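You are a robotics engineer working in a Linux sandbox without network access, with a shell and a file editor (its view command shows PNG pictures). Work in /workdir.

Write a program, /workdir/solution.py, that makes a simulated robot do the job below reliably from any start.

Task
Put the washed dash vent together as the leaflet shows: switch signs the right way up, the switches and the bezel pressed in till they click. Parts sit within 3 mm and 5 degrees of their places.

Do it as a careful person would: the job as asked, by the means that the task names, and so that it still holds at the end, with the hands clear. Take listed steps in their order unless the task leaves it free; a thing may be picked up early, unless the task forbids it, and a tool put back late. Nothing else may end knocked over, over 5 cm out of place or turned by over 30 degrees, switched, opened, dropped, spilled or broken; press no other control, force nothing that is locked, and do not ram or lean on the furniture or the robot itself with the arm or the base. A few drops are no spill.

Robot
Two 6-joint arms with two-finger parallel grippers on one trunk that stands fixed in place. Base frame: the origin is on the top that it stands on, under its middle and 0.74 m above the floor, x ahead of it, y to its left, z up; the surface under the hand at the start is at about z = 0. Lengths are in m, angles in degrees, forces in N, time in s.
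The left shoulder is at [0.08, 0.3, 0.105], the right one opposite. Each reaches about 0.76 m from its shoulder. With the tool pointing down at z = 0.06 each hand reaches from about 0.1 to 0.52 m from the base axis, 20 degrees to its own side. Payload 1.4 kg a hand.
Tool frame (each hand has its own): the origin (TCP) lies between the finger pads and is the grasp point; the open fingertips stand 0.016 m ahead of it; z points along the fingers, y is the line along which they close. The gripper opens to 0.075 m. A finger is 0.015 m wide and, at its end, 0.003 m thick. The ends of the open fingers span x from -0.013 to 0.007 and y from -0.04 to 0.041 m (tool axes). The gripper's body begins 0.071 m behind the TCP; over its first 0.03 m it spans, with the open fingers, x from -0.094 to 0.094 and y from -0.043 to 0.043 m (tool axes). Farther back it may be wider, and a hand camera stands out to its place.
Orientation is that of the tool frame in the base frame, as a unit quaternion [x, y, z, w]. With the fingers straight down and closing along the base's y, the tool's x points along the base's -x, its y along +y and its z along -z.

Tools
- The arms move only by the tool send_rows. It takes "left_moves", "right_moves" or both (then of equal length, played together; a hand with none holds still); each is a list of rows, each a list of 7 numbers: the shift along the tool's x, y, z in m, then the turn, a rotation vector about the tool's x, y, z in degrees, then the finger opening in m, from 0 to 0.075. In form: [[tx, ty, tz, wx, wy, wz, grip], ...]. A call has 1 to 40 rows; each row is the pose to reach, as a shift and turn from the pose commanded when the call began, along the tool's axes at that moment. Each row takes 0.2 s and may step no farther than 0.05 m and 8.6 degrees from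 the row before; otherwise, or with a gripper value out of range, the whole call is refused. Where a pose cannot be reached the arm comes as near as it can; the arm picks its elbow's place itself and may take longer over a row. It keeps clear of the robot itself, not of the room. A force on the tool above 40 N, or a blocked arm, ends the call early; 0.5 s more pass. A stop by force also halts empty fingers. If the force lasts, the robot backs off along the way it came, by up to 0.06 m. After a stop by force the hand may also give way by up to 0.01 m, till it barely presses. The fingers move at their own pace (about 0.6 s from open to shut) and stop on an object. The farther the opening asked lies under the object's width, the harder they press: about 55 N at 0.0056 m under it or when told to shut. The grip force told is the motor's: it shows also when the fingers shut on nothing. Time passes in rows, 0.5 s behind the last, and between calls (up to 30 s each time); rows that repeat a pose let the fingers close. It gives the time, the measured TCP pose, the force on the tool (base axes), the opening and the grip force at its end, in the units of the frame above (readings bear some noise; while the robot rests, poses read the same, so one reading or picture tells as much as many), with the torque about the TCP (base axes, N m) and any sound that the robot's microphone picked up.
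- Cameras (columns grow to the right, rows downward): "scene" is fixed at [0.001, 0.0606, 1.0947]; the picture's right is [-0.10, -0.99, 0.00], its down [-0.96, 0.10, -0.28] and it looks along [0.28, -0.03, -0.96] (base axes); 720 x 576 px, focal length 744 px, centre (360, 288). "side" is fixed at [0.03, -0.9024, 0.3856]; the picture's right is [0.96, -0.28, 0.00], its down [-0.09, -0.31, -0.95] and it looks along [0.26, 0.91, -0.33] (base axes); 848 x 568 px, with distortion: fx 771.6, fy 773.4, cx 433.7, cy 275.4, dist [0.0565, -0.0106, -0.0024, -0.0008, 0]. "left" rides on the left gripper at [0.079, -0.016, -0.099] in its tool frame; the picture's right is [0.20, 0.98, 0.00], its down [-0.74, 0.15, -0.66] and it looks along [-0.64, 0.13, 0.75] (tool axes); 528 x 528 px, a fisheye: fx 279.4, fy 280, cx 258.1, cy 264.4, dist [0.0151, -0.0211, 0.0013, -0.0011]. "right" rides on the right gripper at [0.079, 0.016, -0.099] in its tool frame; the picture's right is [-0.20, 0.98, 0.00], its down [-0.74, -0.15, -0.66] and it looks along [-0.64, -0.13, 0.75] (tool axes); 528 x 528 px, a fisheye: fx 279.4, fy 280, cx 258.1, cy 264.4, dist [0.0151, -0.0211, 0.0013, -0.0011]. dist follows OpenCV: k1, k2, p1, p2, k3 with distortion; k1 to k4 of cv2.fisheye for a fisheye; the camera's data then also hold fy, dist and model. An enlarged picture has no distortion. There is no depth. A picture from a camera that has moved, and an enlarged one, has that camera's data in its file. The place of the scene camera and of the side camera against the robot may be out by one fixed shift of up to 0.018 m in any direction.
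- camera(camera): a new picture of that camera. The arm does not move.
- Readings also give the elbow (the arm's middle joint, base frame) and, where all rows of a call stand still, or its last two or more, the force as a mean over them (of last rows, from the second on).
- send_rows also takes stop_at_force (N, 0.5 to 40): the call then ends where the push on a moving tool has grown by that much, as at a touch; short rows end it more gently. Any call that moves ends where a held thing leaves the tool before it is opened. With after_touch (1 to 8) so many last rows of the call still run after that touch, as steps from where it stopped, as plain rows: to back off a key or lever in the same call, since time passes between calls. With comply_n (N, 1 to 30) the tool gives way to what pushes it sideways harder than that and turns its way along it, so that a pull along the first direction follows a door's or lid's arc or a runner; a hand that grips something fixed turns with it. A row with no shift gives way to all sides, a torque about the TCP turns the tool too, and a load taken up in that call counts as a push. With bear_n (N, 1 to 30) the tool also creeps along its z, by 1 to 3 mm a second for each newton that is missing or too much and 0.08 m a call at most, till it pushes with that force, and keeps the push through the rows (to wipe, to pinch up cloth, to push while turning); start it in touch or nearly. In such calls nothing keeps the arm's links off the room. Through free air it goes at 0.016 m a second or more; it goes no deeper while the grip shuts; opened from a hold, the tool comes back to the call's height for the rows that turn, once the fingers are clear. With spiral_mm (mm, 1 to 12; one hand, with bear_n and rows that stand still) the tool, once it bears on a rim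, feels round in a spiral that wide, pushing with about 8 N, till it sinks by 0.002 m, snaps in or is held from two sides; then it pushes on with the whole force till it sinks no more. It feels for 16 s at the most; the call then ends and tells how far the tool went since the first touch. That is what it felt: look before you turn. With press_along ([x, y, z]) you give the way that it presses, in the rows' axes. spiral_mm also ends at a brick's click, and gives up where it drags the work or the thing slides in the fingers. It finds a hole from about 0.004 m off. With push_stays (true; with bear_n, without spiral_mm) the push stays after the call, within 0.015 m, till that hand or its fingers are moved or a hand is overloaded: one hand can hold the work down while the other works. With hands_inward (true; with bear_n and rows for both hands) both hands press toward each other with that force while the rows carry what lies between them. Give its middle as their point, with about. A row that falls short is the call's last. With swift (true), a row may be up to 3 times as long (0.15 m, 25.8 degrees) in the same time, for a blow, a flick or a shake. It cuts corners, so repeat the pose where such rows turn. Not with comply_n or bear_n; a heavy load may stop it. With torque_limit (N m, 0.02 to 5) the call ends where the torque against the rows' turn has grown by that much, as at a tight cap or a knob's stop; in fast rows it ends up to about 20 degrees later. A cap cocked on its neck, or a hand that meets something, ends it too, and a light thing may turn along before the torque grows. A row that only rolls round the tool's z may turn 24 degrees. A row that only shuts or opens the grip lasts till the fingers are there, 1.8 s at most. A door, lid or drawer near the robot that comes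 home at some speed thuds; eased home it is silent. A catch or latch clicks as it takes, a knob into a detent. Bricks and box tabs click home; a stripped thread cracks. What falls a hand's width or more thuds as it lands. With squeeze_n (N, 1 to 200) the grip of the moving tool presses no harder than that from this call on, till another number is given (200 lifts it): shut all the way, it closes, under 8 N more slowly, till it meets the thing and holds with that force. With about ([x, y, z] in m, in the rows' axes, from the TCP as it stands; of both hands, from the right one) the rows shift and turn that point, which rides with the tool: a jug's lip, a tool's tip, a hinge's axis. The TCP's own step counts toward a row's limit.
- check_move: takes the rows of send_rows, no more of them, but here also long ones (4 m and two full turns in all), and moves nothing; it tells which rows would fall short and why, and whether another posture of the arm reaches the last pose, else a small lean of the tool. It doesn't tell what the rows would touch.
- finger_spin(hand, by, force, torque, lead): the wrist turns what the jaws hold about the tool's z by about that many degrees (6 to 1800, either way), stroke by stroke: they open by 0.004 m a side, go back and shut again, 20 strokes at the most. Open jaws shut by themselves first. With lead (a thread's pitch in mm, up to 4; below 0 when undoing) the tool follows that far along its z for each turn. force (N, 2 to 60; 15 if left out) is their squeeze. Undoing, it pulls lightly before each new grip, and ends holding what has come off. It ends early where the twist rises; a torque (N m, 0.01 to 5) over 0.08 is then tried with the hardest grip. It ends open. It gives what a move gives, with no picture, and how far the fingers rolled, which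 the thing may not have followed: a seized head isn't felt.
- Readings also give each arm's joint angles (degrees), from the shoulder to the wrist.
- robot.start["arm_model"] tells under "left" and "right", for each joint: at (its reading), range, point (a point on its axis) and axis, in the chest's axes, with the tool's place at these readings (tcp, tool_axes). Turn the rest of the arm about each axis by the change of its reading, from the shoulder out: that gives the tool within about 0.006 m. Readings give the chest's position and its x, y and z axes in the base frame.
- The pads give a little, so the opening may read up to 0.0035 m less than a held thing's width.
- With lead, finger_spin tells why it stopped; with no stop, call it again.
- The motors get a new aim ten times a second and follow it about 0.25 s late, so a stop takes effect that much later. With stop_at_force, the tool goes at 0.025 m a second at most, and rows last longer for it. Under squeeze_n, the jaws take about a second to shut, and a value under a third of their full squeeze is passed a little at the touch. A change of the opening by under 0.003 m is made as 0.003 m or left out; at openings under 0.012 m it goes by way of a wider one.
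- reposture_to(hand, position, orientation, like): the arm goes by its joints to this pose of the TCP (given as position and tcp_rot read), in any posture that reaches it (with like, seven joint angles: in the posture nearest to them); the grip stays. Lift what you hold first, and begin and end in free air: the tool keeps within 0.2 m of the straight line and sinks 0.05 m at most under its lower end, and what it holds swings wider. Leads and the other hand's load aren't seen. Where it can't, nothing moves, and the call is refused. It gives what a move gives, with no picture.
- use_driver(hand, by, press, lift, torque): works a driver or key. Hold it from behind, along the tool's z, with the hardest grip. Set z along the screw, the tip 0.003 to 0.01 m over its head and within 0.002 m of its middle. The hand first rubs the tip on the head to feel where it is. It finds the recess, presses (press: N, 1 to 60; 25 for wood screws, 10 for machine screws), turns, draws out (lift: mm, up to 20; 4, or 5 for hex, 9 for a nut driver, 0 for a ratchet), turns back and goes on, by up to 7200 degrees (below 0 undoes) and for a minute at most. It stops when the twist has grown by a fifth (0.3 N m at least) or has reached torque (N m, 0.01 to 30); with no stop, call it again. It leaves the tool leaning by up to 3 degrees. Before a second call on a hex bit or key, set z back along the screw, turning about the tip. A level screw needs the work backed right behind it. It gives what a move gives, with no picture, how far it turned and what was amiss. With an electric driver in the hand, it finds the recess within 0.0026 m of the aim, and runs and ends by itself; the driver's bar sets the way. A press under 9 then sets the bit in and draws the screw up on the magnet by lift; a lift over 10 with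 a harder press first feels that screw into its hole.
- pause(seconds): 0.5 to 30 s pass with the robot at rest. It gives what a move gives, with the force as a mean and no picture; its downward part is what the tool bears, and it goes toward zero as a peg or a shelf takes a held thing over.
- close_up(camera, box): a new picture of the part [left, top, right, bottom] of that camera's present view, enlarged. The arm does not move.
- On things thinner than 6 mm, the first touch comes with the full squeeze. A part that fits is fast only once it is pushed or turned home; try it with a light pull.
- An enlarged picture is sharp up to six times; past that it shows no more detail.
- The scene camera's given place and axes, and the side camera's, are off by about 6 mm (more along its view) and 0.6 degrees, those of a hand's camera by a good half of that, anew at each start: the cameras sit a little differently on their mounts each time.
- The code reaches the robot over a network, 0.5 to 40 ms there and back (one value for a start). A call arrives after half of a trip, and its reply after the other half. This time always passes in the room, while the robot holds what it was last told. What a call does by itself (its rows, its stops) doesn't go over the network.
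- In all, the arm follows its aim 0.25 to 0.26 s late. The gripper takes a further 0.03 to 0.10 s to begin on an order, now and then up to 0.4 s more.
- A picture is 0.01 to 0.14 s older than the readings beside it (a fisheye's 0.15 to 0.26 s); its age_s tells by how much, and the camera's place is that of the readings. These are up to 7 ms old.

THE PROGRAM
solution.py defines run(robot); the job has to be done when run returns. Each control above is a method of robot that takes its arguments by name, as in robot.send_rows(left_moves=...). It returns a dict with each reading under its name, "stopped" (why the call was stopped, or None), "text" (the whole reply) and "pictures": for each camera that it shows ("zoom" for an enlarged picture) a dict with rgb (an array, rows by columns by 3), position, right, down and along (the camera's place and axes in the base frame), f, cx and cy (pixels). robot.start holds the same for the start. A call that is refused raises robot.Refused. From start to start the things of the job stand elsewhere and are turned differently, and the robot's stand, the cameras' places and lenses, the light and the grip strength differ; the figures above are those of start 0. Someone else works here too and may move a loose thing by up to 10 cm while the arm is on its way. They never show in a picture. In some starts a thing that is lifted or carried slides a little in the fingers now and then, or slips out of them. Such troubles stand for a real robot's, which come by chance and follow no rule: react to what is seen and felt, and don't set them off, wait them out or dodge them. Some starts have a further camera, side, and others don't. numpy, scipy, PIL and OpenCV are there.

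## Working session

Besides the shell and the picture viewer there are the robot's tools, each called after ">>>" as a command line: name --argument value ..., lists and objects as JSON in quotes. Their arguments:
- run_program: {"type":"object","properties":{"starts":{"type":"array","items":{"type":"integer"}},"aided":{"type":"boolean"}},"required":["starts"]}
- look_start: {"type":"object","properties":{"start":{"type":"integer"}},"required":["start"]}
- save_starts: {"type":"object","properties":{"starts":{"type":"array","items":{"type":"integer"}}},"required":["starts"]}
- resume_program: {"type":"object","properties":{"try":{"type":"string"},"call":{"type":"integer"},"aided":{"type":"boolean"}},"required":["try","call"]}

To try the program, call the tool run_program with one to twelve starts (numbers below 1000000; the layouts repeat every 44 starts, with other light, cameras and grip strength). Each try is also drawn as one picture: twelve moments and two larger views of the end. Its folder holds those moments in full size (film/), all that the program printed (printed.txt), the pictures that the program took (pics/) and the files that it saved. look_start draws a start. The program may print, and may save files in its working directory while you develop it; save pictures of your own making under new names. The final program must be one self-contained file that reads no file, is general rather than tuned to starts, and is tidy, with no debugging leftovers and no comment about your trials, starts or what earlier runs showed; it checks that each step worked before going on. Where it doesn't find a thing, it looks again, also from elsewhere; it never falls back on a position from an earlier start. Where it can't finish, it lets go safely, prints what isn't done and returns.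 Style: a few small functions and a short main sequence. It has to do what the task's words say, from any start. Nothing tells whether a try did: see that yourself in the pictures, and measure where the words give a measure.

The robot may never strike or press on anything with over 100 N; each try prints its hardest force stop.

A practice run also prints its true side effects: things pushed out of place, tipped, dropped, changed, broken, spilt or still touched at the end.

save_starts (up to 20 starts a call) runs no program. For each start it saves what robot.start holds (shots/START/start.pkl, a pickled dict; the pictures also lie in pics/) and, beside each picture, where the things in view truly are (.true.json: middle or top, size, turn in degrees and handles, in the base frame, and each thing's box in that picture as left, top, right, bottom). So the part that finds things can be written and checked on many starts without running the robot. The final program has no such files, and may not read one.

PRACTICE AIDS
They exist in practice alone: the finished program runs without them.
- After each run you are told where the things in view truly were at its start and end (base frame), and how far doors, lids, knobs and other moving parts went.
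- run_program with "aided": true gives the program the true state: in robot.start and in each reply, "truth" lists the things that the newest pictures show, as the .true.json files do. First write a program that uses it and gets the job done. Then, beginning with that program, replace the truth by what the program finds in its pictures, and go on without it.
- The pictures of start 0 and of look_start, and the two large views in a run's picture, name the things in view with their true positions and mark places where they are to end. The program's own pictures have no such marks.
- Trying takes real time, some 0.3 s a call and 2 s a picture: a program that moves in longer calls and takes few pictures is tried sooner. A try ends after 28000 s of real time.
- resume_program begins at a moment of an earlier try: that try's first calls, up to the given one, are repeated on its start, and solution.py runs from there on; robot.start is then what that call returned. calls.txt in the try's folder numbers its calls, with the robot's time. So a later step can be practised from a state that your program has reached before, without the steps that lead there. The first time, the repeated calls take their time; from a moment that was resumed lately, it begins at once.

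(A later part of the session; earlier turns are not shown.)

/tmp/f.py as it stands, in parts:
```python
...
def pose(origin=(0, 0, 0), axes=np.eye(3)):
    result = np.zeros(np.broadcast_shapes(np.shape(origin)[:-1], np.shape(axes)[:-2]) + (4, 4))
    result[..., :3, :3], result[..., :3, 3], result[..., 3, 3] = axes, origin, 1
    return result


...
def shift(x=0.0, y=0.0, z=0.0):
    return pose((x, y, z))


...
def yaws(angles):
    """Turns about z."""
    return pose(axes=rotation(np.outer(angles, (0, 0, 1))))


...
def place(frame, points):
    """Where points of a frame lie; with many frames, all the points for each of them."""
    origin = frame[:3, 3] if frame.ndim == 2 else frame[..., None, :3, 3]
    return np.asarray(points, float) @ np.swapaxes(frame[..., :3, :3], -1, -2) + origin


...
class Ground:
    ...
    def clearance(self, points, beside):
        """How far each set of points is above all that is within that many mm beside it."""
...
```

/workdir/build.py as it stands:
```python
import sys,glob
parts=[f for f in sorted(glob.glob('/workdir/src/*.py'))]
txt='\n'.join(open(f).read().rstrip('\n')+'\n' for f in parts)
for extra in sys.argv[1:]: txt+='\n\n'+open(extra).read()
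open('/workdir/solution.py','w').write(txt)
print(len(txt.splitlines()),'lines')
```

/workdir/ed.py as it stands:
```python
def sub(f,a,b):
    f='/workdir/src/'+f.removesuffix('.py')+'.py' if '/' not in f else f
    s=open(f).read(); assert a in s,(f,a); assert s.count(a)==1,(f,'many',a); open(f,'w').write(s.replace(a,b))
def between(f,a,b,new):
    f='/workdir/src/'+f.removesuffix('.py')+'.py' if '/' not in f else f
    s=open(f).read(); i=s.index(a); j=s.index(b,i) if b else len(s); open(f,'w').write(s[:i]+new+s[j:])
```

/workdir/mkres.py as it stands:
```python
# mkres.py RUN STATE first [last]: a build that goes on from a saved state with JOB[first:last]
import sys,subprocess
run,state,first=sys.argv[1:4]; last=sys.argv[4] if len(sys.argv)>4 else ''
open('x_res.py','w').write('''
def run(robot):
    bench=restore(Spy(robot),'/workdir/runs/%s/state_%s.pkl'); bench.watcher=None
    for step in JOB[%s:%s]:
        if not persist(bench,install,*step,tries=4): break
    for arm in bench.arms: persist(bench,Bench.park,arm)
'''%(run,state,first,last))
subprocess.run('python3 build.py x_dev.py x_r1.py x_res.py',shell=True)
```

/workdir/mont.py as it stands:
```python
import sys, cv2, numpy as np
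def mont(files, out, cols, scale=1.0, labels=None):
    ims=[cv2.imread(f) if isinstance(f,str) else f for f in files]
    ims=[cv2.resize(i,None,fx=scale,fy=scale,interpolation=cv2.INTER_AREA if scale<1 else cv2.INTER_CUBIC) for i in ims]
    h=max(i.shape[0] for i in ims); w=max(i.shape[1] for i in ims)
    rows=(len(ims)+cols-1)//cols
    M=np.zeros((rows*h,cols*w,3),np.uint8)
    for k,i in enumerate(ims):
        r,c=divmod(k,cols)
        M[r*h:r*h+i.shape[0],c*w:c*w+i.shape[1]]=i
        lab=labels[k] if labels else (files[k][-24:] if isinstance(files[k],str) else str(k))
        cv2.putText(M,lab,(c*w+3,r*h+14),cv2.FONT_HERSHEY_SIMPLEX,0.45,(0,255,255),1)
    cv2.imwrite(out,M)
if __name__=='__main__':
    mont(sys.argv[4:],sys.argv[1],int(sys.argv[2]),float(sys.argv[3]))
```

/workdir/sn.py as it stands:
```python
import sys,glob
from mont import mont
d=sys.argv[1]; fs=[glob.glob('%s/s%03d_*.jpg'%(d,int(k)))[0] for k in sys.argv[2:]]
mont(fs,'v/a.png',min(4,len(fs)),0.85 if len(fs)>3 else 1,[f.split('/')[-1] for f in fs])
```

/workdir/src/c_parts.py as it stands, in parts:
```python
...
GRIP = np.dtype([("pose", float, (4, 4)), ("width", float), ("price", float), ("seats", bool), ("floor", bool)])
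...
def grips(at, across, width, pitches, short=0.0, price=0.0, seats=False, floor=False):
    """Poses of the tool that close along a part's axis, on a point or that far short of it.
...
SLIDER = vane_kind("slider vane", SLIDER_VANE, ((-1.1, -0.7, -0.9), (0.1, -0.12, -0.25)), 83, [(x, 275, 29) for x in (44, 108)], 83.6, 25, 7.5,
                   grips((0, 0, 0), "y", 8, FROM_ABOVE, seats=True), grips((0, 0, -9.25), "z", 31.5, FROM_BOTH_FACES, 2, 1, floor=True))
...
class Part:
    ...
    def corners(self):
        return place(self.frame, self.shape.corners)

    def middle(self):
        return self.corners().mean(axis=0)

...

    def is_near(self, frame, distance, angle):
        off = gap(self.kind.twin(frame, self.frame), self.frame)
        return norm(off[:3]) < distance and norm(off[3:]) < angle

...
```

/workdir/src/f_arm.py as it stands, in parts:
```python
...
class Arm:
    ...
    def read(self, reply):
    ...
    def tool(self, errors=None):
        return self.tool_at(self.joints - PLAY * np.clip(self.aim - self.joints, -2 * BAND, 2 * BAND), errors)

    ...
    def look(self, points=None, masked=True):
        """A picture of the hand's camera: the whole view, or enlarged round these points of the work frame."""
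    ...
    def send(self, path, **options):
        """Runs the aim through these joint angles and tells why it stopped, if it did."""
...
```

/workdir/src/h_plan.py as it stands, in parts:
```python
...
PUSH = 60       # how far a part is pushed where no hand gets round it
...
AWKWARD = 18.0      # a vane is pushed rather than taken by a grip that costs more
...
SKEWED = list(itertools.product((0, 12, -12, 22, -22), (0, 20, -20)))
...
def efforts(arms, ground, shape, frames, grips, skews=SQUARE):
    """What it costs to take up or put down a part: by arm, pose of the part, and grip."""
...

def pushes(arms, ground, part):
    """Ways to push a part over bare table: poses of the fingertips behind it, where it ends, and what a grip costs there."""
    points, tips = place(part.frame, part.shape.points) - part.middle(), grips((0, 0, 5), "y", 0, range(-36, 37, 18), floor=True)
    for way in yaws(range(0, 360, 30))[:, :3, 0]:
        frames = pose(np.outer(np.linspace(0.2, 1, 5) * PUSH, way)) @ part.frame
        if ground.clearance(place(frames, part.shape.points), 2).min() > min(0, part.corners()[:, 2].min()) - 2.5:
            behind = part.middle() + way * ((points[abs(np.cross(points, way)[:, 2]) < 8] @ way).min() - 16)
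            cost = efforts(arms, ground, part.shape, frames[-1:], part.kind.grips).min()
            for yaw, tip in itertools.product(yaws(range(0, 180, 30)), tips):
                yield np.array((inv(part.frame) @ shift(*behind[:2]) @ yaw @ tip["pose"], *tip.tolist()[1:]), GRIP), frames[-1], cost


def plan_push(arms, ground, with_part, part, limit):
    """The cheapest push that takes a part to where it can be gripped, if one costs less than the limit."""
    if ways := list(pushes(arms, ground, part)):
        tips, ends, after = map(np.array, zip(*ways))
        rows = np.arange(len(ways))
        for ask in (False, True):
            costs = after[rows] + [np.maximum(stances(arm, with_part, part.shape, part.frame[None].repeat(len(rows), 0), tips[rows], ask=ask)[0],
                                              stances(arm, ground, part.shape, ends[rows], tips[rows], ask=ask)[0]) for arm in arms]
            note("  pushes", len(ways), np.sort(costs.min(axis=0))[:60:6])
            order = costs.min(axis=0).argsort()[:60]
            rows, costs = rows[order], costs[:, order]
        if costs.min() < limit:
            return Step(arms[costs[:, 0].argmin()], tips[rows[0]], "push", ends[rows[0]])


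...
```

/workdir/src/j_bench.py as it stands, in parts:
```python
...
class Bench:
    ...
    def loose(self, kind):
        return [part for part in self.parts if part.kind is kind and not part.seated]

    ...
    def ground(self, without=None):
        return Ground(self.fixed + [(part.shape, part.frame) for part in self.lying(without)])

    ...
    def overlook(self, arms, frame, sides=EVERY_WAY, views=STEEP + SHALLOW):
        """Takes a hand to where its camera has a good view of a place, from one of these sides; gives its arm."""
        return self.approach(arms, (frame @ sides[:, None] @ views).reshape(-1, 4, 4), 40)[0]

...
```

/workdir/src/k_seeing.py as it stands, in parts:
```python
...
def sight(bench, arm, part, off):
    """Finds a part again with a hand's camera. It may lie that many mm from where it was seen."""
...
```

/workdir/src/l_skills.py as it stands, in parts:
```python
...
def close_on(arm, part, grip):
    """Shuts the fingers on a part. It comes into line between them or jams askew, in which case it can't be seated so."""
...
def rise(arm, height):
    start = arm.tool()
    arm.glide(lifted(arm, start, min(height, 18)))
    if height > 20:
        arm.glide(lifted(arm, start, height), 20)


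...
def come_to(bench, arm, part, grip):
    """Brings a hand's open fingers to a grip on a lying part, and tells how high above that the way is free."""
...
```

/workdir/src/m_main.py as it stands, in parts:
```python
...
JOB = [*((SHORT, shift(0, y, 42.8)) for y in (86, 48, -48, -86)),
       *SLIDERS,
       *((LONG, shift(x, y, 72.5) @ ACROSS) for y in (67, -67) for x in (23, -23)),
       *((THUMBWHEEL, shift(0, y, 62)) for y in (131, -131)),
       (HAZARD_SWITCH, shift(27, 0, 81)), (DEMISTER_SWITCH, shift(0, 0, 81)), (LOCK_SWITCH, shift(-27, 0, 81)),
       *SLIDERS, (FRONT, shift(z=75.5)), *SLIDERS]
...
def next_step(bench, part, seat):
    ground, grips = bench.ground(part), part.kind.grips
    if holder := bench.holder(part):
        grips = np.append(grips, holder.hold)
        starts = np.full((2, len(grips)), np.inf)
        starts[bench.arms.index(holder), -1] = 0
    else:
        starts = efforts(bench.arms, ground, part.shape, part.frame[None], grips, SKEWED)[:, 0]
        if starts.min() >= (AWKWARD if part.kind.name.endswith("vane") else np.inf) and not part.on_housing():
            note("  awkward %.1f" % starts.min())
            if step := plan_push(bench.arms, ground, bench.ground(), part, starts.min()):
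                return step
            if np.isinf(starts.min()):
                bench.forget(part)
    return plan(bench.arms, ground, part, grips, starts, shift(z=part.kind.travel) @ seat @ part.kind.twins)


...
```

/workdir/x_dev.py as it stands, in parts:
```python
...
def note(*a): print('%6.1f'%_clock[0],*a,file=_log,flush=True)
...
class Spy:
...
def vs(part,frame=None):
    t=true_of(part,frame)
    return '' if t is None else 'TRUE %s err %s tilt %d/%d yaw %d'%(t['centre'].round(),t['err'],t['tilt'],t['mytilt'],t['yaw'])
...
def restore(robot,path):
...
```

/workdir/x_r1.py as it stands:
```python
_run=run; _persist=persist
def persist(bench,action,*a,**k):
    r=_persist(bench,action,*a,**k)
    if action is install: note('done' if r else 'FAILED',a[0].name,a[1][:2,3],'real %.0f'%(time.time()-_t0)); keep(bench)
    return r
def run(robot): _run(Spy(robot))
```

```bash
cd /workdir && cat x_dev.py | head -120; ls runs/052_start118/s0[3-9]*sight.jpg | head -20; grep -n "\[s0" runs/052_start118/log.txt | sed -n '50,62p'
```

```text
import os, time, pickle, sys, traceback
np.set_printoptions(precision=1, suppress=True, linewidth=200)
_log=open('log.txt','w'); _clock=[0.0]; _t0=time.time(); _truth=[[]]; _W=[None]; _n=[0]
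def note(*a): print('%6.1f'%_clock[0],*a,file=_log,flush=True)
sys.stderr=_log
ALL=[SHORT]*4+[SLIDER]*2+[LONG]*4+[THUMBWHEEL]*2+[HAZARD_SWITCH,DEMISTER_SWITCH,LOCK_SWITCH,FRONT]
class Spy:
    def __init__(s,robot):
        s.robot,s.start,s.Refused=robot,robot.start,robot.Refused; _truth[0]=T=robot.start.get('truth',[])
        for nm,dy,ds in (('short vane',275,(-30,2,34,66)),('long vane',-275,(-20,12,76,140))):
            for t in T:
                if t['name']==nm and t['tilt']==0 and _W[0] is None:
                    c=np.array(t['centre'])*1000; xs=[c[0]-d for d in ds if abs((c[0]-d-20+25)%50-25)<1.5 and 200<c[0]-d<330]
                    if xs: _W[0]=np.array([xs[0],c[1]+dy,0])
    def __getattr__(s,name):
        def call(**k):
            r=getattr(s.robot,name)(**k); _n[0]+=1; _clock[0]=r.get('clock',_clock[0])
            if r.get('truth') and r.get('pictures'): _truth[0]=r['truth']
            if name=='send_rows':
                extra={a:b for a,b in k.items() if 'moves' not in a}
                if r['stopped'] or 'bear_n' in extra or any(w in r['text'] for w in ('click','thud','sound','heard')):
                    note('   CALL',_n[0],extra and list(extra),r['stopped'],'|',' / '.join(l[:260] for l in r['text'].splitlines() if not l.startswith(('left_','right_','chest','clock','truth')))[:500])
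            return r
        return call
def true_of(part,frame=None):
    if _W[0] is None: return None
    frame=part.frame if frame is None else frame; cs=part.shape.corners; mid=place(frame,(cs.max(0)+cs.min(0))/2)
    T=[t for t in _truth[0] if t['name'].endswith(part.kind.name) and 'centre' in t]
    if not T: return None
    t=min(T,key=lambda t:norm(np.array(t['centre'])*1000-_W[0]-mid)); c=np.array(t['centre'])*1000-_W[0]
    return dict(centre=c,err=mid-c,tilt=t['tilt'],yaw=t['yaw'],mytilt=np.degrees(np.arccos(np.clip(frame[2,2],-1,1))))
def vs(part,frame=None):
    t=true_of(part,frame)
    return '' if t is None else 'TRUE %s err %s tilt %d/%d yaw %d'%(t['centre'].round(),t['err'],t['tilt'],t['mytilt'],t['yaw'])
def _draw(pic, items, others=()):
    im=np.clip(255*(pic.rgb[:,:,::-1]/255.)**0.7,0,255).astype(np.uint8).copy()
    for k,(shape,frame) in enumerate(items):
        for u in pic.edges_of(shape,frame,others,most=250)[1]:
            cv2.circle(im,(int(round(u[0]*16)),int(round(u[1]*16))),10,[(0,255,0),(255,0,255)][k%2],-1,cv2.LINE_AA,4)
    return im
_snaps=[0]
def _name(shape):
    for k,v in globals().items():
        if v is shape: return k
def snap(name,pic,items,others=(),**keep):
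    _snaps[0]+=1; tag='s%03d_%s'%(_snaps[0],name); print('         [%s]'%tag,file=_log,flush=True)
    cv2.imwrite(tag+'.jpg',_draw(pic,items,others))
    if keep: pickle.dump(dict(keep,png=cv2.imencode('.png',pic.rgb)[1],blocked=cv2.imencode('.png',pic.blocked)[1],focal=pic.focal,centre=pic.centre,fisheye=pic.fisheye,
        items=[(_name(s),f) for s,f in items],others=[(_name(s),f) for s,f in others if _name(s)],truth=_truth[0],W=_W[0]),open(tag+'.pkl','wb'))
def _flat(o):
    if isinstance(o,(Kind,Shape)): return ('G',_name(o))
    if isinstance(o,Spy): return ('S',)
    return None
def keep(bench):
    memo={}
    def enc(o):
        if _flat(o): return _flat(o)
        if isinstance(o,list): return ('L',[enc(x) for x in o])
        if isinstance(o,tuple): return ('T',[enc(x) for x in o])
        if type(o).__name__ in ('Bench','Arm','Chain','Part','SceneCamera','Picture','Fit'):
            if id(o) in memo: return ('R',id(o))
            memo[id(o)]=1; return ('O',type(o).__name__,id(o),{k:enc(v) for k,v in o.__dict__.items() if k not in('maps','reply')})
        return ('V',o)
    pickle.dump((enc(bench),_W[0]),open('state_%d.pkl'%_n[0],'wb')); note('state',_n[0])
def restore(robot,path):
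    memo={}
    def dec(e):
        if e[0]=='G': return globals()[e[1]]
        if e[0]=='S': return robot
        if e[0]=='L': return [dec(x) for x in e[1]]
        if e[0]=='T': return tuple(dec(x) for x in e[1])
        if e[0]=='R': return memo[e[1]]
        if e[0]=='V': return e[1]
        o=memo[e[2]]=object.__new__(globals()[e[1]]); o.__dict__.update({k:dec(v) for k,v in e[3].items()}); e[1]=='Picture' and setattr(o,'maps',{}); return o
    e,_W[0]=pickle.load(open(path,'rb')); _n[0]=int(path.split('_')[-1][:-4]); b=dec(e)
    b.__dict__.setdefault('dropped',False); b.watcher=None
    return b
runs/052_start118/s035_sight.jpg
runs/052_start118/s036_sight.jpg
runs/052_start118/s045_sight.jpg
runs/052_start118/s046_sight.jpg
runs/052_start118/s047_sight.jpg
runs/052_start118/s050_sight.jpg
runs/052_start118/s051_sight.jpg
runs/052_start118/s066_sight.jpg
runs/052_start118/s067_sight.jpg
runs/052_start118/s068_sight.jpg
runs/052_start118/s074_sight.jpg
runs/052_start118/s077_sight.jpg
runs/052_start118/s082_sight.jpg
runs/052_start118/s085_sight.jpg
runs/052_start118/s090_sight.jpg
runs/052_start118/s097_sight.jpg
255:         [s050_sight]
260:         [s051_sight]
265:         [s052_hold]
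272:         [s053_hold]
275:         [s054_across]
282:         [s055_hold]
285:         [s056_across]
289:         [s057_hold]
292:         [s058_across]
296:         [s059_hold]
299:         [s060_across]
304:         [s061_hold]
307:         [s062_across]
```

```bash
cd /workdir && sed -n 315,345p runs/052_start118/log.txt | grep "\[s0"; python3 sn.py runs/052_start118 66 67 68 69
cat > x_res.py <<'EOF'

def run(robot):
    bench=restore(Spy(robot),'/workdir/runs/052_start118/state_3067.pkl'); bench.watcher=None
    part=bench.loose(SLIDER)[0]; seat=JOB[5][1]
    sight(bench, bench.overlook(bench.arms, shift(*part.middle())), part, 12)
    step=next_step(bench,part,seat); arm=step.arm
    lift=come_to(bench,arm,part,step.grip)
    arm.send([arm.aim],squeeze_n=SQ)
    close_on(arm,part,step.grip); rise(arm,15)
    for i in range(12):
        arm.read(arm.robot.pause(seconds=3)); arm.look()
        note('t',arm.opening.__format__('.2f'),arm.reply[arm.side+'_finger_force'],vs(part,arm.tool()@inv(arm.hold['pose'])))
SQ=200
EOF
python3 build.py x_dev.py x_r1.py x_res.py
```

```text
         [s065_inspect]
         [s066_sight]
         [s067_sight]
         [s068_sight]
         [s069_hold]
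2104 lines
```

View /workdir/v/a.png

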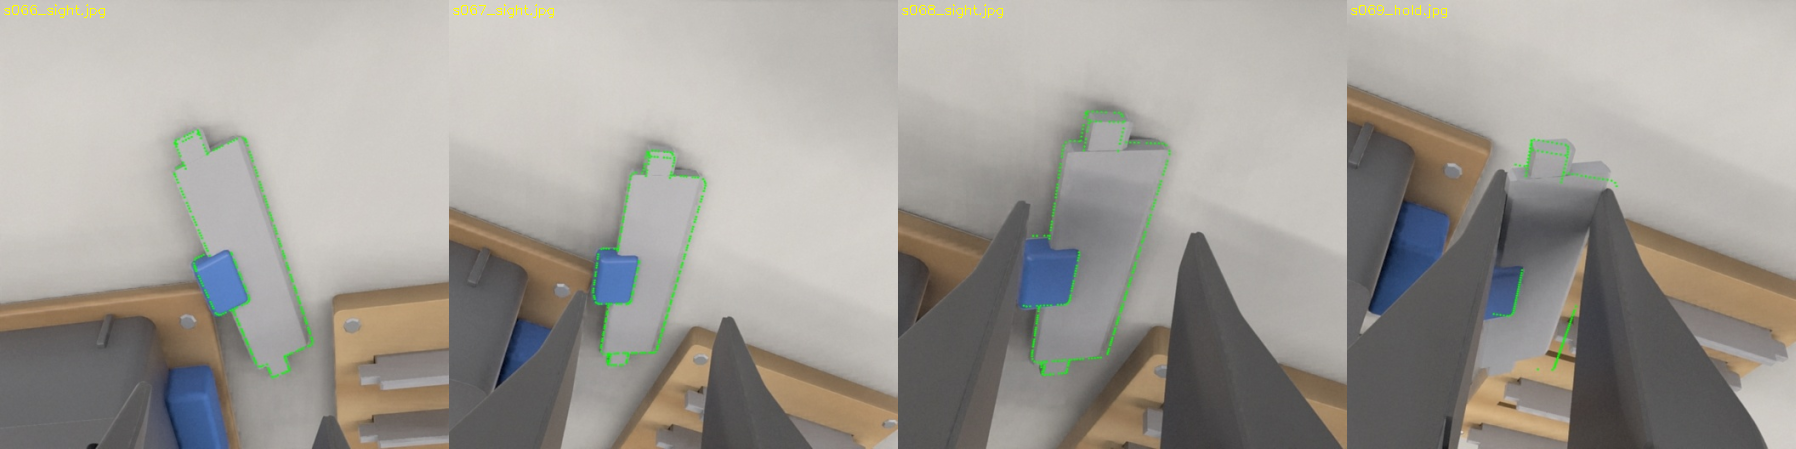

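>>> resume_program --try "runs/052_start118" --call 3067 --aided true

```text
start 118: the program ran to its end; ended at 480 s after 70 calls; force stops 0; side effects: vent slider1 is still touched; picture: runs/053_start118/film.png
truly, at the start (base frame, m): short vane middle [0.24, -0.245, 0.016], turned -90.0 degrees; short vane middle [0.272, -0.245, 0.016], turned -90.0 degrees; short vane middle [0.304, -0.245, 0.016], turned -90.0 degrees; short vane middle [0.336, -0.245, 0.016], turned -90.0 degrees; long vane middle [0.25, 0.305, 0.017], turned -90.0 degrees; long vane middle [0.282, 0.305, 0.017], turned -90.0 degrees; long vane middle [0.346, 0.305, 0.017], turned -90.0 degrees; long vane middle [0.41, 0.305, 0.017], turned -90.0 degrees; slider vane middle [0.207, 0.214, 0.007], turned 12.0 degrees; slider vane middle [0.206, 0.419, 0.004], turned -17.0 degrees; vent thumbwheel middle [0.19, -0.355, 0.015], turned -102.0 degrees; vent thumbwheel middle [0.139, -0.153, 0.015], turned 80.0 degrees; hazard switch middle [0.536, -0.207, 0.014], turned -117.0 degrees; demister switch middle [0.585, -0.192, 0.014], turned -118.0 degrees; lock switch middle [0.392, -0.132, 0.014], turned 77.0 degrees; vent bezel middle [0.411, 0.068, 0.009], turned -91.0 degrees
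truly, at the end (base frame, m): short vane middle [0.27, -0.018, 0.031], turned -180.0 degrees; short vane middle [0.269, -0.056, 0.031], turned 180.0 degrees; short vane middle [0.27, 0.116, 0.031], turned 180.0 degrees; short vane middle [0.27, 0.078, 0.031], turned 180.0 degrees; long vane middle [0.25, 0.305, 0.017], turned -90.0 degrees; long vane middle [0.282, 0.305, 0.017], turned -90.0 degrees; long vane middle [0.346, 0.305, 0.017], turned -90.0 degrees; long vane middle [0.41, 0.305, 0.017], turned -90.0 degrees; slider vane middle [0.211, 0.217, 0.019], turned 12.0 degrees; slider vane middle [0.27, 0.096, 0.063], turned 90.0 degrees; vent thumbwheel middle [0.19, -0.355, 0.015], turned -102.0 degrees; vent thumbwheel middle [0.139, -0.153, 0.015], turned 80.0 degrees; hazard switch middle [0.536, -0.207, 0.014], turned -117.0 degrees; demister switch middle [0.585, -0.192, 0.014], turned -118.0 degrees; lock switch middle [0.392, -0.132, 0.014], turned 77.0 degrees; vent bezel middle [0.411, 0.068, 0.009], turned -91.0 degrees
```

```bash
cd /workdir && grep -v "reach\|\[s0" runs/053_start118/log.txt | cut -c1-150 | tail -16
```

```text
 428.8   sight any 0.42 0.40 first 0.49 0.42
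 428.8   sight slider vane 0.49 0.42 331 [ 0.7  1.8 -0.3 -0.1  0.3 -0.7] TRUE [-63. 184.   7.] err [ 2.4  1.5 -1.5] tilt 69/74 yaw 12
 431.9   sight slider vane 0.61 0.55 296 [ 0.  -1.2  0.2 -4.6 -0.6  1.6] TRUE [-63. 184.   7.] err [ 2.5  0.1 -1. ] tilt 69/70 yaw 12
 436.3   closed 22.8 of 25.0
 441.1 t 22.80 49.7 TRUE [-62. 185.  23.] err [ 2.3  0.4 -2.6] tilt 69/89 yaw 12
 444.6 t 22.60 50.3 TRUE [-61. 185.  24.] err [ 1.5  0.3 -3.3] tilt 69/89 yaw 12
 448.2 t 22.60 50.1 TRUE [-61. 185.  24.] err [ 1.6 -0.  -2.9] tilt 68/89 yaw 12
 451.7 t 22.60 50.3 TRUE [-61. 184.  24.] err [ 1.7  0.8 -2.7] tilt 68/89 yaw 12
 455.2 t 22.60 48.9 TRUE [-61. 184.  24.] err [ 1.9  0.7 -2.5] tilt 68/89 yaw 12
 458.7 t 22.60 50.5 TRUE [-61. 184.  24.] err [ 1.8  0.5 -2.3] tilt 68/89 yaw 12
 462.3 t 22.60 50.1 TRUE [-61. 184.  25.] err [ 2.   0.4 -3.1] tilt 67/89 yaw 12
 465.8 t 22.60 50.7 TRUE [-61. 184.  25.] err [ 2.1  0.2 -2.9] tilt 67/89 yaw 12
 469.3 t 22.60 49.7 TRUE [-60. 184.  25.] err [ 1.2  0.1 -2.8] tilt 67/89 yaw 12
 472.9 t 22.40 50.4 TRUE [-60. 184.  25.] err [ 1.4  0.2 -2.6] tilt 67/89 yaw 12
 476.4 t 22.40 49.4 TRUE [-60. 184.  25.] err [ 1.5  0.1 -2.4] tilt 65/89 yaw 12
 479.9 t 3.00 49.8 TRUE [-59. 187.  19.] err [ 0.5 -3.1  3.7] tilt 4/89 yaw 12
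```

```bash
cd /workdir && sed -i 's/^SQ=200/SQ=14/' x_res.py && python3 build.py x_dev.py x_r1.py x_res.py
```

```text
2104 lines
```

>>> resume_program --try "runs/052_start118" --call 3067 --aided true

```text
start 118: the program ran to its end; ended at 480 s after 69 calls; force stops 0; side effects: none; picture: runs/054_start118/film.png
truly, at the start (base frame, m): short vane middle [0.24, -0.245, 0.016], turned -90.0 degrees; short vane middle [0.272, -0.245, 0.016], turned -90.0 degrees; short vane middle [0.304, -0.245, 0.016], turned -90.0 degrees; short vane middle [0.336, -0.245, 0.016], turned -90.0 degrees; long vane middle [0.25, 0.305, 0.017], turned -90.0 degrees; long vane middle [0.282, 0.305, 0.017], turned -90.0 degrees; long vane middle [0.346, 0.305, 0.017], turned -90.0 degrees; long vane middle [0.41, 0.305, 0.017], turned -90.0 degrees; slider vane middle [0.207, 0.214, 0.007], turned 12.0 degrees; slider vane middle [0.206, 0.419, 0.004], turned -17.0 degrees; vent thumbwheel middle [0.19, -0.355, 0.015], turned -102.0 degrees; vent thumbwheel middle [0.139, -0.153, 0.015], turned 80.0 degrees; hazard switch middle [0.536, -0.207, 0.014], turned -117.0 degrees; demister switch middle [0.585, -0.192, 0.014], turned -118.0 degrees; lock switch middle [0.392, -0.132, 0.014], turned 77.0 degrees; vent bezel middle [0.411, 0.068, 0.009], turned -91.0 degrees
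truly, at the end (base frame, m): short vane middle [0.27, -0.018, 0.031], turned -180.0 degrees; short vane middle [0.269, -0.056, 0.031], turned 180.0 degrees; short vane middle [0.27, 0.116, 0.031], turned 180.0 degrees; short vane middle [0.27, 0.078, 0.031], turned 180.0 degrees; long vane middle [0.25, 0.305, 0.017], turned -90.0 degrees; long vane middle [0.282, 0.305, 0.017], turned -90.0 degrees; long vane middle [0.346, 0.305, 0.017], turned -90.0 degrees; long vane middle [0.41, 0.305, 0.017], turned -90.0 degrees; slider vane middle [0.211, 0.218, 0.004], turned 3.0 degrees; slider vane middle [0.27, 0.096, 0.063], turned 90.0 degrees; vent thumbwheel middle [0.19, -0.355, 0.015], turned -102.0 degrees; vent thumbwheel middle [0.139, -0.153, 0.015], turned 80.0 degrees; hazard switch middle [0.536, -0.207, 0.014], turned -117.0 degrees; demister switch middle [0.585, -0.192, 0.014], turned -118.0 degrees; lock switch middle [0.392, -0.132, 0.014], turned 77.0 degrees; vent bezel middle [0.411, 0.068, 0.009], turned -91.0 degrees
```

```bash
cd /workdir && grep -v "reach\|\[s0" runs/054_start118/log.txt | cut -c1-150 | tail -14
```

```text
 431.8   sight slider vane 0.48 0.45 299 [-1.  -0.4  0.4 -0.4  0.8  0.8] TRUE [-63. 184.   7.] err [ 0.7  1.  -0.4] tilt 69/74 yaw 12
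 436.6   closed 23.2 of 25.0
 441.4 t 23.20 9.6 TRUE [-61. 182.  23.] err [ 0.1 -0.  -0.7] tilt 69/89 yaw 13
 445.0 t 0.80 0.0 TRUE [-59. 188.   4.] err [-1.8 -5.9 18.6] tilt 83/89 yaw 3
 448.5 t 0.80 0.0 TRUE [-59. 188.   4.] err [-1.8 -6.2 19.2] tilt 83/89 yaw 3
 452.0 t 0.80 0.0 TRUE [-59. 188.   4.] err [-1.6 -6.4 19.5] tilt 83/89 yaw 3
 455.6 t 0.80 0.3 TRUE [-59. 188.   4.] err [-1.5 -6.6 19.7] tilt 83/89 yaw 3
 459.1 t 0.80 0.1 TRUE [-59. 188.   4.] err [-1.4 -6.7 19.8] tilt 83/89 yaw 3
 462.6 t 0.80 0.0 TRUE [-59. 188.   4.] err [-1.1 -6.9 19.6] tilt 83/89 yaw 3
 466.1 t 0.80 0.2 TRUE [-59. 188.   4.] err [-1.1 -7.  19.8] tilt 83/89 yaw 3
 469.6 t 0.80 0.1 TRUE [-59. 188.   4.] err [-0.7 -6.6 19.9] tilt 83/89 yaw 3
 473.1 t 0.80 0.1 TRUE [-59. 188.   4.] err [-0.7 -6.7 20. ] tilt 83/89 yaw 3
 476.6 t 0.80 0.1 TRUE [-59. 188.   4.] err [-0.6 -6.8 20.1] tilt 83/89 yaw 3
 480.2 t 0.80 0.1 TRUE [-59. 188.   4.] err [-0.7 -6.9 20.2] tilt 83/89 yaw 3
```

```bash
cd /workdir && cat > p14.py <<'EOF'
from ed import *
sub('c_parts','''    def is_near(self, frame, distance, angle):''','''    def is_propped(self, ground):
        return ground.clearance(self.corners() * (1, 1, 0), 0) < 0

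    def is_near(self, frame, distance, angle):''')
sub('m_main','''grips, SKEWED)[:, 0]
''','''grips, SKEWED)[:, 0]
        starts += AWKWARD * (grips["floor"] & part.is_propped(ground))
''')
between('h_plan','def pushes(','def plan_push','''def pushes(arms, ground, part):
    """Ways to push a part over bare table: poses of the fingertips behind it, where it ends, and what a grip costs there."""
    points, tips = place(part.frame, part.shape.points), grips((0, 0, 5), "y", 0, range(-36, 37, 18), floor=True)
    for way in yaws(range(0, 360, 30))[:, :3, 0]:
        inline = (points - part.middle())[abs(np.cross(points - part.middle(), way)[:, 2]) < 8]
        behind, path = part.middle() * (1, 1, 0) + way * ((inline @ way).min() - 16), pose(np.outer(np.linspace(0.2, 1, 5) * PUSH, way))
        if ground.clearance(place(path, np.vstack([points, behind])), 2).min() > min(0, points[:, 2].min()) - 2.5:
            cost = efforts(arms, ground, part.shape, path[-1:] @ part.frame, part.kind.grips).min()
            for yaw, tip in itertools.product(yaws(range(0, 180, 30)), tips):
                yield np.array((inv(part.frame) @ pose(behind) @ yaw @ tip["pose"], *tip.tolist()[1:]), GRIP), path[-1] @ part.frame, cost


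''')
EOF
python3 p14.py; python3 mkres.py 052_start118 3067 5 6; for r in 92 93 114 94; do echo == $r; grep -n -B7 "SETBACK" runs/052_start$r/log.txt | grep -v "reach\|\[s0\|examine" | cut -c1-210 | head -32; done
```

```text
2101 lines
== 92
681- 987.2   locate right 0.00 0.00 0 [ 0.  0. -0.  0. -0. -0.]
682- 987.2   guises 0.85 | 0.85 0.41 0.64 0.27
683- 987.2   guises 0.85 | 0.85 0.41 0.64 0.27
684- 987.2   sight any 0.86 0.84 first 0.86 0.84
685- 987.2   sight hazard switch 0.86 0.84 424 [ 1.1 -1.  -0.2 -0.9  0.  -0.4] TRUE [ 331. -239.   14.] err [ 1.7 -1.3 -0.1] tilt 0/0 yaw -20
686-         [s139_sight]
687- 987.2 pick hazard switch right [ 332.7 -240.3   27.9] width 26.0 tool z [ 2.6  7.2 -6.4] (0, 0)
688: 992.7 SETBACK Setback('the right arm fell short (None)') [('come_to', 1685), ('visit', 1393), ('go', 1382), ('travel', 872)]
689- 994.2 plan hazard switch cost 7.5 first 6.4
690- 994.2 pick hazard switch right [ 332.7 -240.3   27.9] width 26.0 tool z [ 3.7  5.5 -7.5] (12, 0)
691-1001.3   locate wider 0.51 0.65
692:1001.3 SETBACK Setback("the right camera doesn't make out the housing and the racks") [('pick', 1701), ('come_to', 1685), ('visit', 1396), ('locate', 1437)]
== 93
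546- 914.5 state 5468
547- 918.3   locate right 0.96 0.89 57 [-0.  0. -0.  0. -0.  0.]
548- 918.3   sight any 0.69 0.64 first 0.69 0.64
549- 918.3   sight thumbwheel 0.69 0.64 178 [-2.6 -3.3  0.1 -0.4 -0.7  0.2] TRUE [ 328. -334.   15.] err [-2.7 -3.9  0.1] tilt 0/3 yaw 5
550-         [s111_sight]
551- 918.3 plan thumbwheel cost 9.8 first 5.2
552- 918.3 pick thumbwheel right [ 325.3 -337.9   15.1] width 9.0 tool z [ 2.  -4.1 -8.9] (0, 20)
553: 926.7 SETBACK Setback('the right arm fell short (None)') [('come_to', 1685), ('visit', 1393), ('go', 1382), ('travel', 872)]
--
624-         [s124_hold]
625- 996.2   aim off [-0.8  0.4 -6.2 -0.8  0.  -0.1]
626- 998.2   register 0.84 215 [ 0.9  0.1  0.1  0.   0.1 -0. ]
627- 998.2   hold wider 0.63 0.54 29 first 0.62 0.54
628- 998.2   hold 0.62 0.54 27 [ 0.  -0.   0.   0.9  0.  -0.2] op 7.9 TRUE [  0. 131.  73.] err [-0.6  0.2  0.3] tilt 32/0 yaw 91
629-         [s125_hold]
630- 998.2   aim off [-0.6  0.4 11.4  0.8 -0.6  0.4]
631: 998.2 SETBACK Setback("the thumbwheel doesn't go in") [('install', 1945), ('advance', 1921), ('fit_in', 1826), ('feel_in', 1809)]
--
678-1062.0 done thumbwheel [  0. 131.] real 1533
679-1062.0 state 5803
680-1062.0 pick thumbwheel right [ 325.3 -337.9   15.1] width 9.0 tool z [ 2.  -4.1 -8.9] (0, 20)
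681-1077.7   locate right 0.89 0.85 500 [ 0.2 -0.6 -0.3  0.1  0.1  0.1]
682-1077.7   sight any 0.82 0.77 first 0.66 0.63
683-1077.7   sight thumbwheel 0.82 0.77 158 [ 2.   3.2  2.1  2.2  2.9 -0.4] TRUE [ 328. -334.   15.] err [-0.7 -0.7  2.2] tilt 0/0 yaw 5
684-         [s135_sight]
685:1077.7 SETBACK Setback('the right hand has no room at the thumbwheel') [('advance', 1915), ('pick', 1701), ('come_to', 1687), ('stance', 1637)]
--
877-1273.7 pick lock switch right [ 215.2 -208.8   30.8] width 26.0 tool z [ 2.8 -2.  -9.4] (0, 0)
878-1279.8   locate right 0.96 0.95 401 [ 0.1 -0.4  0.6  0.1  0.1  0.1]
879-1279.8   guises 0.12 | 0.11 0.11 0.11 0.11
880-1279.8   guises 0.09 | 0.09 0.07 0.08 0.07
881-1279.8   sight any 0.12 0.07 first 0.13 0.10
== 114
167- 256.9   sight short vane 0.82 0.48 187 [-2.2  5.3 13.4  1.3 -3.8 -0.1] TRUE [  66. -275.   16.] err [-2.   4.6 12.9] tilt 0/4 yaw -90
170- 259.3   sight short vane 0.62 0.43 258 [1.6 0.6 0.4 2.2 1.9 0.2] TRUE [  66. -275.   16.] err [ 0.1  5.6 13.3] tilt 0/3 yaw -90
173- 262.1   closed 0.0 of 4.0
174: 263.0 SETBACK Setback('the right hand missed the short vane') [('install', 1945), ('advance', 1915), ('pick', 1702), ('close_on', 1652)]
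--
335- 556.6 plan slider vane cost 30.6 first 17.5
336- 556.6 pick slider vane right [-183.6   94.1    3.6] width 31.5 tool z [ 0.6  1.3 -9.9] (0, 0)
337- 568.7   locate right 0.83 0.81 500 [-1.  -1.5 -0.3  0.1 -0.1  0.2]
338- 568.7   sight any 0.62 0.60 first 0.55 0.54
339- 568.7   sight slider vane 0.55 0.54 327 [-1.4  0.4  0.3  1.7 -1.6  1.1] TRUE [-191.   99.    4.] err [-2.1 -0.2  2.4] tilt 83/81 yaw 62
341: 568.7 SETBACK Setback('the right hand has no room at the slider vane') [('advance', 1915), ('pick', 1701), ('come_to', 1687), ('stance', 1637)]
342- 581.2   awkward 33.4
343- 581.2   pushes 720 [11.6 16.4 17.4 19.1 23.2 26.7 30.7 36.1 40.8 46.5]
344- 581.2   pushes 720 [11.6 17.1 19.1 26.5 34.2 42.6 51.4  inf  inf  inf]
345- 581.2 pick slider vane left [-185.    94.5    7.8] width 0.0 tool z [-3.1  0.  -9.5] (0, 0)
346- 595.5   locate left 0.76 0.70 500 [ 1.   0.5  0.4 -0.2  0.2  0.2]
347- 595.5   sight slider vane 0.76 0.72 69 [ 2.3  1.3 -2.5 -2.2 -0.8 -0.6] TRUE [-191.   99.    4.] err [ 0.4  1.2 -0.4] tilt 83/79 yaw 62
349: 595.5 SETBACK Setback('the left hand has no room at the slider vane') [('advance', 1913), ('push', 1709), ('come_to', 1687), ('stance', 1637)]
--
366- 630.6 push [52. 30.  0.]
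367- 642.9   locate right 0.90 0.86 500 [-0.2  0.3 -1.   0.1 -0.  -0.1]
368- 642.9   sight any 0.32 0.21 first 0.17 0.16
369- 642.9   sight slider vane 0.32 0.21 334 [ -14.    -2.1   20.   -27.   -94.6 -123.1] TRUE [-169.  107.    4.] err [13.5 12.4 13.2] tilt 83/5 yaw 86
371: 642.9 SETBACK Setback('the slider vane is not where it was') [('persist', 1978), ('install', 1945), ('advance', 1908), ('sight', 1541)]
--
811-1242.9   locate wider 0.60 0.74
812-1242.9   locate right 0.74 0.72 500 [  4.  -14.4  -0.2  -1.1  -0.7  -1. ]
813-1242.9   guises 0.30 | 0.31 0.25 0.28 0.23
814-1242.9   guises 0.29 | 0.20 0.20 0.20 0.20
815-1242.9   sight any 0.41 0.17 first 0.34 0.27
816-1242.9   sight hazard switch 0.34 0.27 448 [-7.2 14.1  2.5 -2.3  0.3 -8.8] TRUE [ 327. -184.   14.] err [-7.  12.5  2.6] tilt 0/2 yaw -2
817-         [s157_sight]
== 94
1-   8.6 mount left 0.76 [ 78.8 -17.9 -97.1]
2-   8.6   locate wider 0.32 0.52
3:   8.6 SETBACK Setback("the left camera doesn't make out the housing and the racks") [('overlook', 1416), ('approach', 1411), ('visit', 1396), ('locate', 1437)]
--
337- 400.0   register 0.95 500 [ 1.1 -0.7  0.1  0.1  0.1  0.1]
338- 400.0   hold 0.54 0.30 103 [-0.1  0.3  0.  -0.8  0.3 -0.6] op 7.2 TRUE [ 3. 61. 77.] err [-1.2  8.4  9.1] tilt 12/1 yaw -93
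340- 400.0   register 0.27 500 [-0.  0.  0.  0.  0. -0.]
341- 400.0   across 0.61 0.51 214 [-2.5 -0.2 -2.7 -1.  10.3 -0.6] TRUE [ 3. 61. 77.] err [-0.9  9.2 11.7] tilt 12/8 yaw -93
343- 400.0   aim off [ 7.5 -1.8 17.9 -1.2  8.3 -1.7]
344: 400.0 SETBACK Setback("the slider vane doesn't go in") [('install', 1945), ('advance', 1921), ('fit_in', 1826), ('drop_in', 1790)]
--
708- 897.8   sight thumbwheel 0.63 0.53 178 [-0.5  0.1  0.8  1.  -1.3  0.2] TRUE [ -58. -386.   15.] err [-0.9  0.3  0.9] tilt 0/1 yaw 164
709-         [s147_sight]
710- 897.8 pick thumbwheel right [ -58.9 -385.7   15.9] width 9.0 tool z [ -0.1  -0.2 -10. ] (0, 0)
711- 905.5   locate right 0.90 0.85 142 [ 0.6  0.5  0.1 -0.   0.  -0.3]
712- 905.5   sight any 0.03 0.03 first 0.03 0.02
713- 905.5   sight thumbwheel 0.03 0.02 154 [  3.3 -13.9   0.1   0.   -0.2  -7.6] TRUE [-140. -370.   10.] err [ 84.4 -29.6   5.9] tilt 90/1 yaw 18
714-         [s148_sight]
715: 905.5 SETBACK Setback('the thumbwheel is not where it was') [('advance', 1915), ('pick', 1701), ('come_to', 1686), ('sight', 1541)]
```

>>> resume_program --try "runs/052_start118" --call 3067 --aided true

```text
start 118: the program ran to its end; ended at 557 s after 153 calls; force stops 0; side effects: none; picture: runs/055_start118/film.png
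truly, at the start (base frame, m): short vane middle [0.24, -0.245, 0.016], turned -90.0 degrees; short vane middle [0.272, -0.245, 0.016], turned -90.0 degrees; short vane middle [0.304, -0.245, 0.016], turned -90.0 degrees; short vane middle [0.336, -0.245, 0.016], turned -90.0 degrees; long vane middle [0.25, 0.305, 0.017], turned -90.0 degrees; long vane middle [0.282, 0.305, 0.017], turned -90.0 degrees; long vane middle [0.346, 0.305, 0.017], turned -90.0 degrees; long vane middle [0.41, 0.305, 0.017], turned -90.0 degrees; slider vane middle [0.207, 0.214, 0.007], turned 12.0 degrees; slider vane middle [0.206, 0.419, 0.004], turned -17.0 degrees; vent thumbwheel middle [0.19, -0.355, 0.015], turned -102.0 degrees; vent thumbwheel middle [0.139, -0.153, 0.015], turned 80.0 degrees; hazard switch middle [0.536, -0.207, 0.014], turned -117.0 degrees; demister switch middle [0.585, -0.192, 0.014], turned -118.0 degrees; lock switch middle [0.392, -0.132, 0.014], turned 77.0 degrees; vent bezel middle [0.411, 0.068, 0.009], turned -91.0 degrees
truly, at the end (base frame, m): short vane middle [0.27, -0.018, 0.031], turned -180.0 degrees; short vane middle [0.269, -0.056, 0.031], turned 180.0 degrees; short vane middle [0.27, 0.116, 0.031], turned 180.0 degrees; short vane middle [0.27, 0.078, 0.031], turned 180.0 degrees; long vane middle [0.25, 0.305, 0.017], turned -90.0 degrees; long vane middle [0.282, 0.305, 0.017], turned -90.0 degrees; long vane middle [0.346, 0.305, 0.017], turned -90.0 degrees; long vane middle [0.41, 0.305, 0.017], turned -90.0 degrees; slider vane middle [0.27, -0.036, 0.063], turned -90.0 degrees; slider vane middle [0.27, 0.096, 0.063], turned 90.0 degrees; vent thumbwheel middle [0.19, -0.355, 0.015], turned -102.0 degrees; vent thumbwheel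 middle [0.139, -0.153, 0.015], turned 80.0 degrees; hazard switch middle [0.536, -0.207, 0.014], turned -117.0 degrees; demister switch middle [0.585, -0.192, 0.014], turned -118.0 degrees; lock switch middle [0.392, -0.132, 0.014], turned 77.0 degrees; vent bezel middle [0.411, 0.068, 0.009], turned -91.0 degrees
setback: the left hand missed the slider vane
setback: the left hand has no room at the slider vane
```

```bash
cd /workdir && grep -v "reach\|\[s0\|examine" runs/055_start118/log.txt | cut -c1-170 | head -42; echo; sed -n 160,168p runs/052_start114/log.txt | cut -c1-200
```

```text
 415.8   locate left 0.81 0.79 500 [ 0.7  0.2  0.2 -0.1  0.2  0.1]
 415.8   sight any 0.57 0.54 first 0.55 0.53
 415.8   sight slider vane 0.55 0.53 311 [-0.4 -0.2  0.  -0.3 -0.2  0.4] TRUE [-63. 184.   7.] err [ 0.9  0.9 -0.7] tilt 69/77 yaw 12
 415.8 plan slider vane cost 11.7 first 6.6
 415.8 pick slider vane left [-60.2 176.1   8.4] width 25.0 tool z [ 1.5  0.3 -9.9] (0, 0)
 426.2   locate left 0.88 0.87 500 [ 0.3  0.  -0.1 -0.   0.1  0.2]
 426.2   sight any 0.53 0.42 first 0.53 0.52
 426.2   sight slider vane 0.53 0.52 336 [ 0.8  0.6 -0.3 -1.9 -0.1  0.3] TRUE [-63. 184.   7.] err [ 1.7  1.5 -1.3] tilt 69/75 yaw 12
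 429.6   sight slider vane 0.51 0.45 300 [ 1.7 -0.8 -0.5 -3.9 -0.6  0.4] TRUE [-63. 184.   7.] err [ 3.6  0.5 -1.8] tilt 69/71 yaw 12
 436.1   closed 16.0 of 25.0
 438.1 SETBACK Setback('the left hand missed the slider vane') [('install', 1949), ('advance', 1919), ('pick', 1705), ('close_on', 1655)]
 455.0   locate left 0.88 0.84 500 [ 0.4 -0.3 -0.2  0.1  0.  -0.2]
 455.0   sight any 0.50 0.46 first 0.27 0.16
 455.0   sight slider vane 0.50 0.46 322 [ -6.8  26.6  -9.2  -1.6 166.7  44.4] TRUE [-65. 200.   4.] err [ 1.2 -6.6 -5.1] tilt 83/78 yaw 3
 455.0 plan slider vane cost 18.5 first 9.4
 455.0 pick slider vane left [-64.5 202.4   0.7] width 8.0 tool z [-1.5 -0.1 -9.9] (0, 0)
 462.1   locate left 0.92 0.90 500 [-1.1 -0.3 -0.1  0.  -0.3  0. ]
 462.1   sight any 0.65 0.60 first 0.63 0.61
 462.1   sight slider vane 0.63 0.61 319 [-1.1  6.1 -0.5  1.4  1.  -0.1] TRUE [-65. 200.   4.] err [-0.1 -0.5  1. ] tilt 83/77 yaw 3
 462.1 SETBACK Setback('the left hand has no room at the slider vane') [('advance', 1919), ('pick', 1704), ('come_to', 1690), ('stance', 1640)]
 465.1 plan slider vane cost 18.3 first 12.6
 465.1 pick slider vane left [-65.6 208.5   7. ] width 25.0 tool z [ 1.9  0.1 -9.8] (0, 0)
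 468.9   locate left 0.85 0.82 500 [ 0.9  0.7  0.3 -0.2  0.2  0. ]
 468.9   sight any 0.66 0.53 first 0.58 0.49
 468.9   sight slider vane 0.58 0.49 336 [-2.  -0.2  0.4 -2.4 -0.1  1.5] TRUE [-65. 200.   4.] err [-2.1 -0.8  2.7] tilt 83/79 yaw 3
 471.4   sight slider vane 0.63 0.47 318 [-0.6  0.5  0.4 -1.5 -0.   0.5] TRUE [-65. 200.   4.] err [-2.6 -0.3  3.4] tilt 83/81 yaw 3
 474.9   closed 23.6 of 25.0
 477.6   hold wider 0.76 0.66 127 first 0.55 0.46
 477.6   hold 0.76 0.66 127 [-3.5 -0.1  5.  -8.1 -2.2 -0.1] op 23.6 TRUE [-65. 196.  53.] err [ 1.   0.2 -0.8] tilt 83/82 yaw 3
 477.6 plan slider vane cost 6.0 first 0.0
 477.6 hand over slider vane from left
 485.4   locate left 0.90 0.87 500 [ 0.5  0.6 -0.8 -0.1  0.1 -0. ]
 485.4   hold wider 0.73 0.62 128 first 0.71 0.60
 485.4   hold 0.71 0.60 129 [0.  0.  0.  0.1 0.2 0.2] op 23.6 TRUE [ 17. -19. 185.] err [-1.3 -0.7 -0.8] tilt 54/53 yaw -138
 492.1   locate right 0.91 0.90 500 [-0.1  0.1 -0.3 -0.1 -0.   0.2]
 492.1   register 0.94 500 [-0.  -0.1  0.1  0.   0.   0. ]
 492.1   sight slider vane 0.83 0.58 271 [ 1.  -1.9  2.2  0.7  1.4  0.6] TRUE [ 17. -21. 186.] err [-0.  -0.5  0.2] tilt 54/53 yaw -138
 495.5   register 0.94 500 [-0.7 -0.4  0.2  0.1 -0.1 -0.1]
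 495.5   sight slider vane 0.88 0.75 277 [ 1.2  1.4 -1.1 -0.3  0.5  0.1] TRUE [ 17. -21. 186.] err [ 1.3  1.  -0.8] tilt 54/53 yaw -138
 499.3   closed 7.0 of 8.0
 512.0   hold 0.78 0.66 170 [-0.2 -0.2 -1.2  0.3 -0.  -0.3] op 7.0 TRUE [ 18. -22. 186.] err [ 0.6  0.8 -0.5] tilt 54/53 yaw -138
 512.0 seat slider vane right [  0. -67.  80.] tool z [-0.   6.5 -7.6]

 246.3   inspect short vane seat 0.73 0.52 212 [ 0.8 -0.6 -0.2  1.2 -0.6 -0.2] TRUE [  0. -48.  31.] err [0.  0.  0.3] tilt 0/0 yaw -180
         [s030_inspect]
 246.3 done short vane [  0. -48.] real 465
 246.3 state 2472
 246.3 pick short vane right [  66. -275.   27.] width 4.0 tool z [ 0.   1.7 -9.8] (0, 0)
 256.9   locate right 0.91 0.89 500 [-0.5  0.  -0.3  0.  -0.1 -0. ]
 256.9   sight any 0.82 0.48 first 0.63 0.37
 256.9   sight short vane 0.82 0.48 187 [-2.2  5.3 13.4  1.3 -3.8 -0.1] TRUE [  66. -275.   16.] err [-2.   4.6 12.9] tilt 0/4 yaw -90
         [s031_sight]
```

```bash
cd /workdir && python3 - <<'EOF'
from ed import *
sub('c_parts','''    def is_propped(self, ground):
        return ground.clearance(self.corners() * (1, 1, 0), 0) < 0''','''    def is_propped(self, ground):
        """Whether it may rest on something other than the table."""
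        return ground.clearance(self.corners() * (1, 1, 0), 3) < 0''')
EOF
python3 mkres.py 052_start118 3067 5 6
```

```text
2102 lines
```

>>> resume_program --try "runs/052_start118" --call 3067 --aided true

```text
start 118: the program ran to its end; ended at 565 s after 320 calls; force stops 0; side effects: none; picture: runs/056_start118/film.png
truly, at the start (base frame, m): short vane middle [0.24, -0.245, 0.016], turned -90.0 degrees; short vane middle [0.272, -0.245, 0.016], turned -90.0 degrees; short vane middle [0.304, -0.245, 0.016], turned -90.0 degrees; short vane middle [0.336, -0.245, 0.016], turned -90.0 degrees; long vane middle [0.25, 0.305, 0.017], turned -90.0 degrees; long vane middle [0.282, 0.305, 0.017], turned -90.0 degrees; long vane middle [0.346, 0.305, 0.017], turned -90.0 degrees; long vane middle [0.41, 0.305, 0.017], turned -90.0 degrees; slider vane middle [0.207, 0.214, 0.007], turned 12.0 degrees; slider vane middle [0.206, 0.419, 0.004], turned -17.0 degrees; vent thumbwheel middle [0.19, -0.355, 0.015], turned -102.0 degrees; vent thumbwheel middle [0.139, -0.153, 0.015], turned 80.0 degrees; hazard switch middle [0.536, -0.207, 0.014], turned -117.0 degrees; demister switch middle [0.585, -0.192, 0.014], turned -118.0 degrees; lock switch middle [0.392, -0.132, 0.014], turned 77.0 degrees; vent bezel middle [0.411, 0.068, 0.009], turned -91.0 degrees
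truly, at the end (base frame, m): short vane middle [0.27, -0.018, 0.031], turned -180.0 degrees; short vane middle [0.269, -0.056, 0.031], turned 180.0 degrees; short vane middle [0.27, 0.116, 0.031], turned 180.0 degrees; short vane middle [0.27, 0.078, 0.031], turned 180.0 degrees; long vane middle [0.25, 0.304, 0.017], turned -90.0 degrees; long vane middle [0.282, 0.305, 0.017], turned -90.0 degrees; long vane middle [0.346, 0.305, 0.017], turned -90.0 degrees; long vane middle [0.41, 0.305, 0.017], turned -90.0 degrees; slider vane middle [0.27, -0.036, 0.063], turned 90.0 degrees; slider vane middle [0.27, 0.096, 0.063], turned 90.0 degrees; vent thumbwheel middle [0.19, -0.355, 0.015], turned -102.0 degrees; vent thumbwheel middle [0.139, -0.153, 0.015], turned 80.0 degrees; hazard switch middle [0.536, -0.207, 0.014], turned -117.0 degrees; demister switch middle [0.585, -0.192, 0.014], turned -118.0 degrees; lock switch middle [0.392, -0.132, 0.014], turned 77.0 degrees; vent bezel middle [0.411, 0.068, 0.009], turned -91.0 degrees
```

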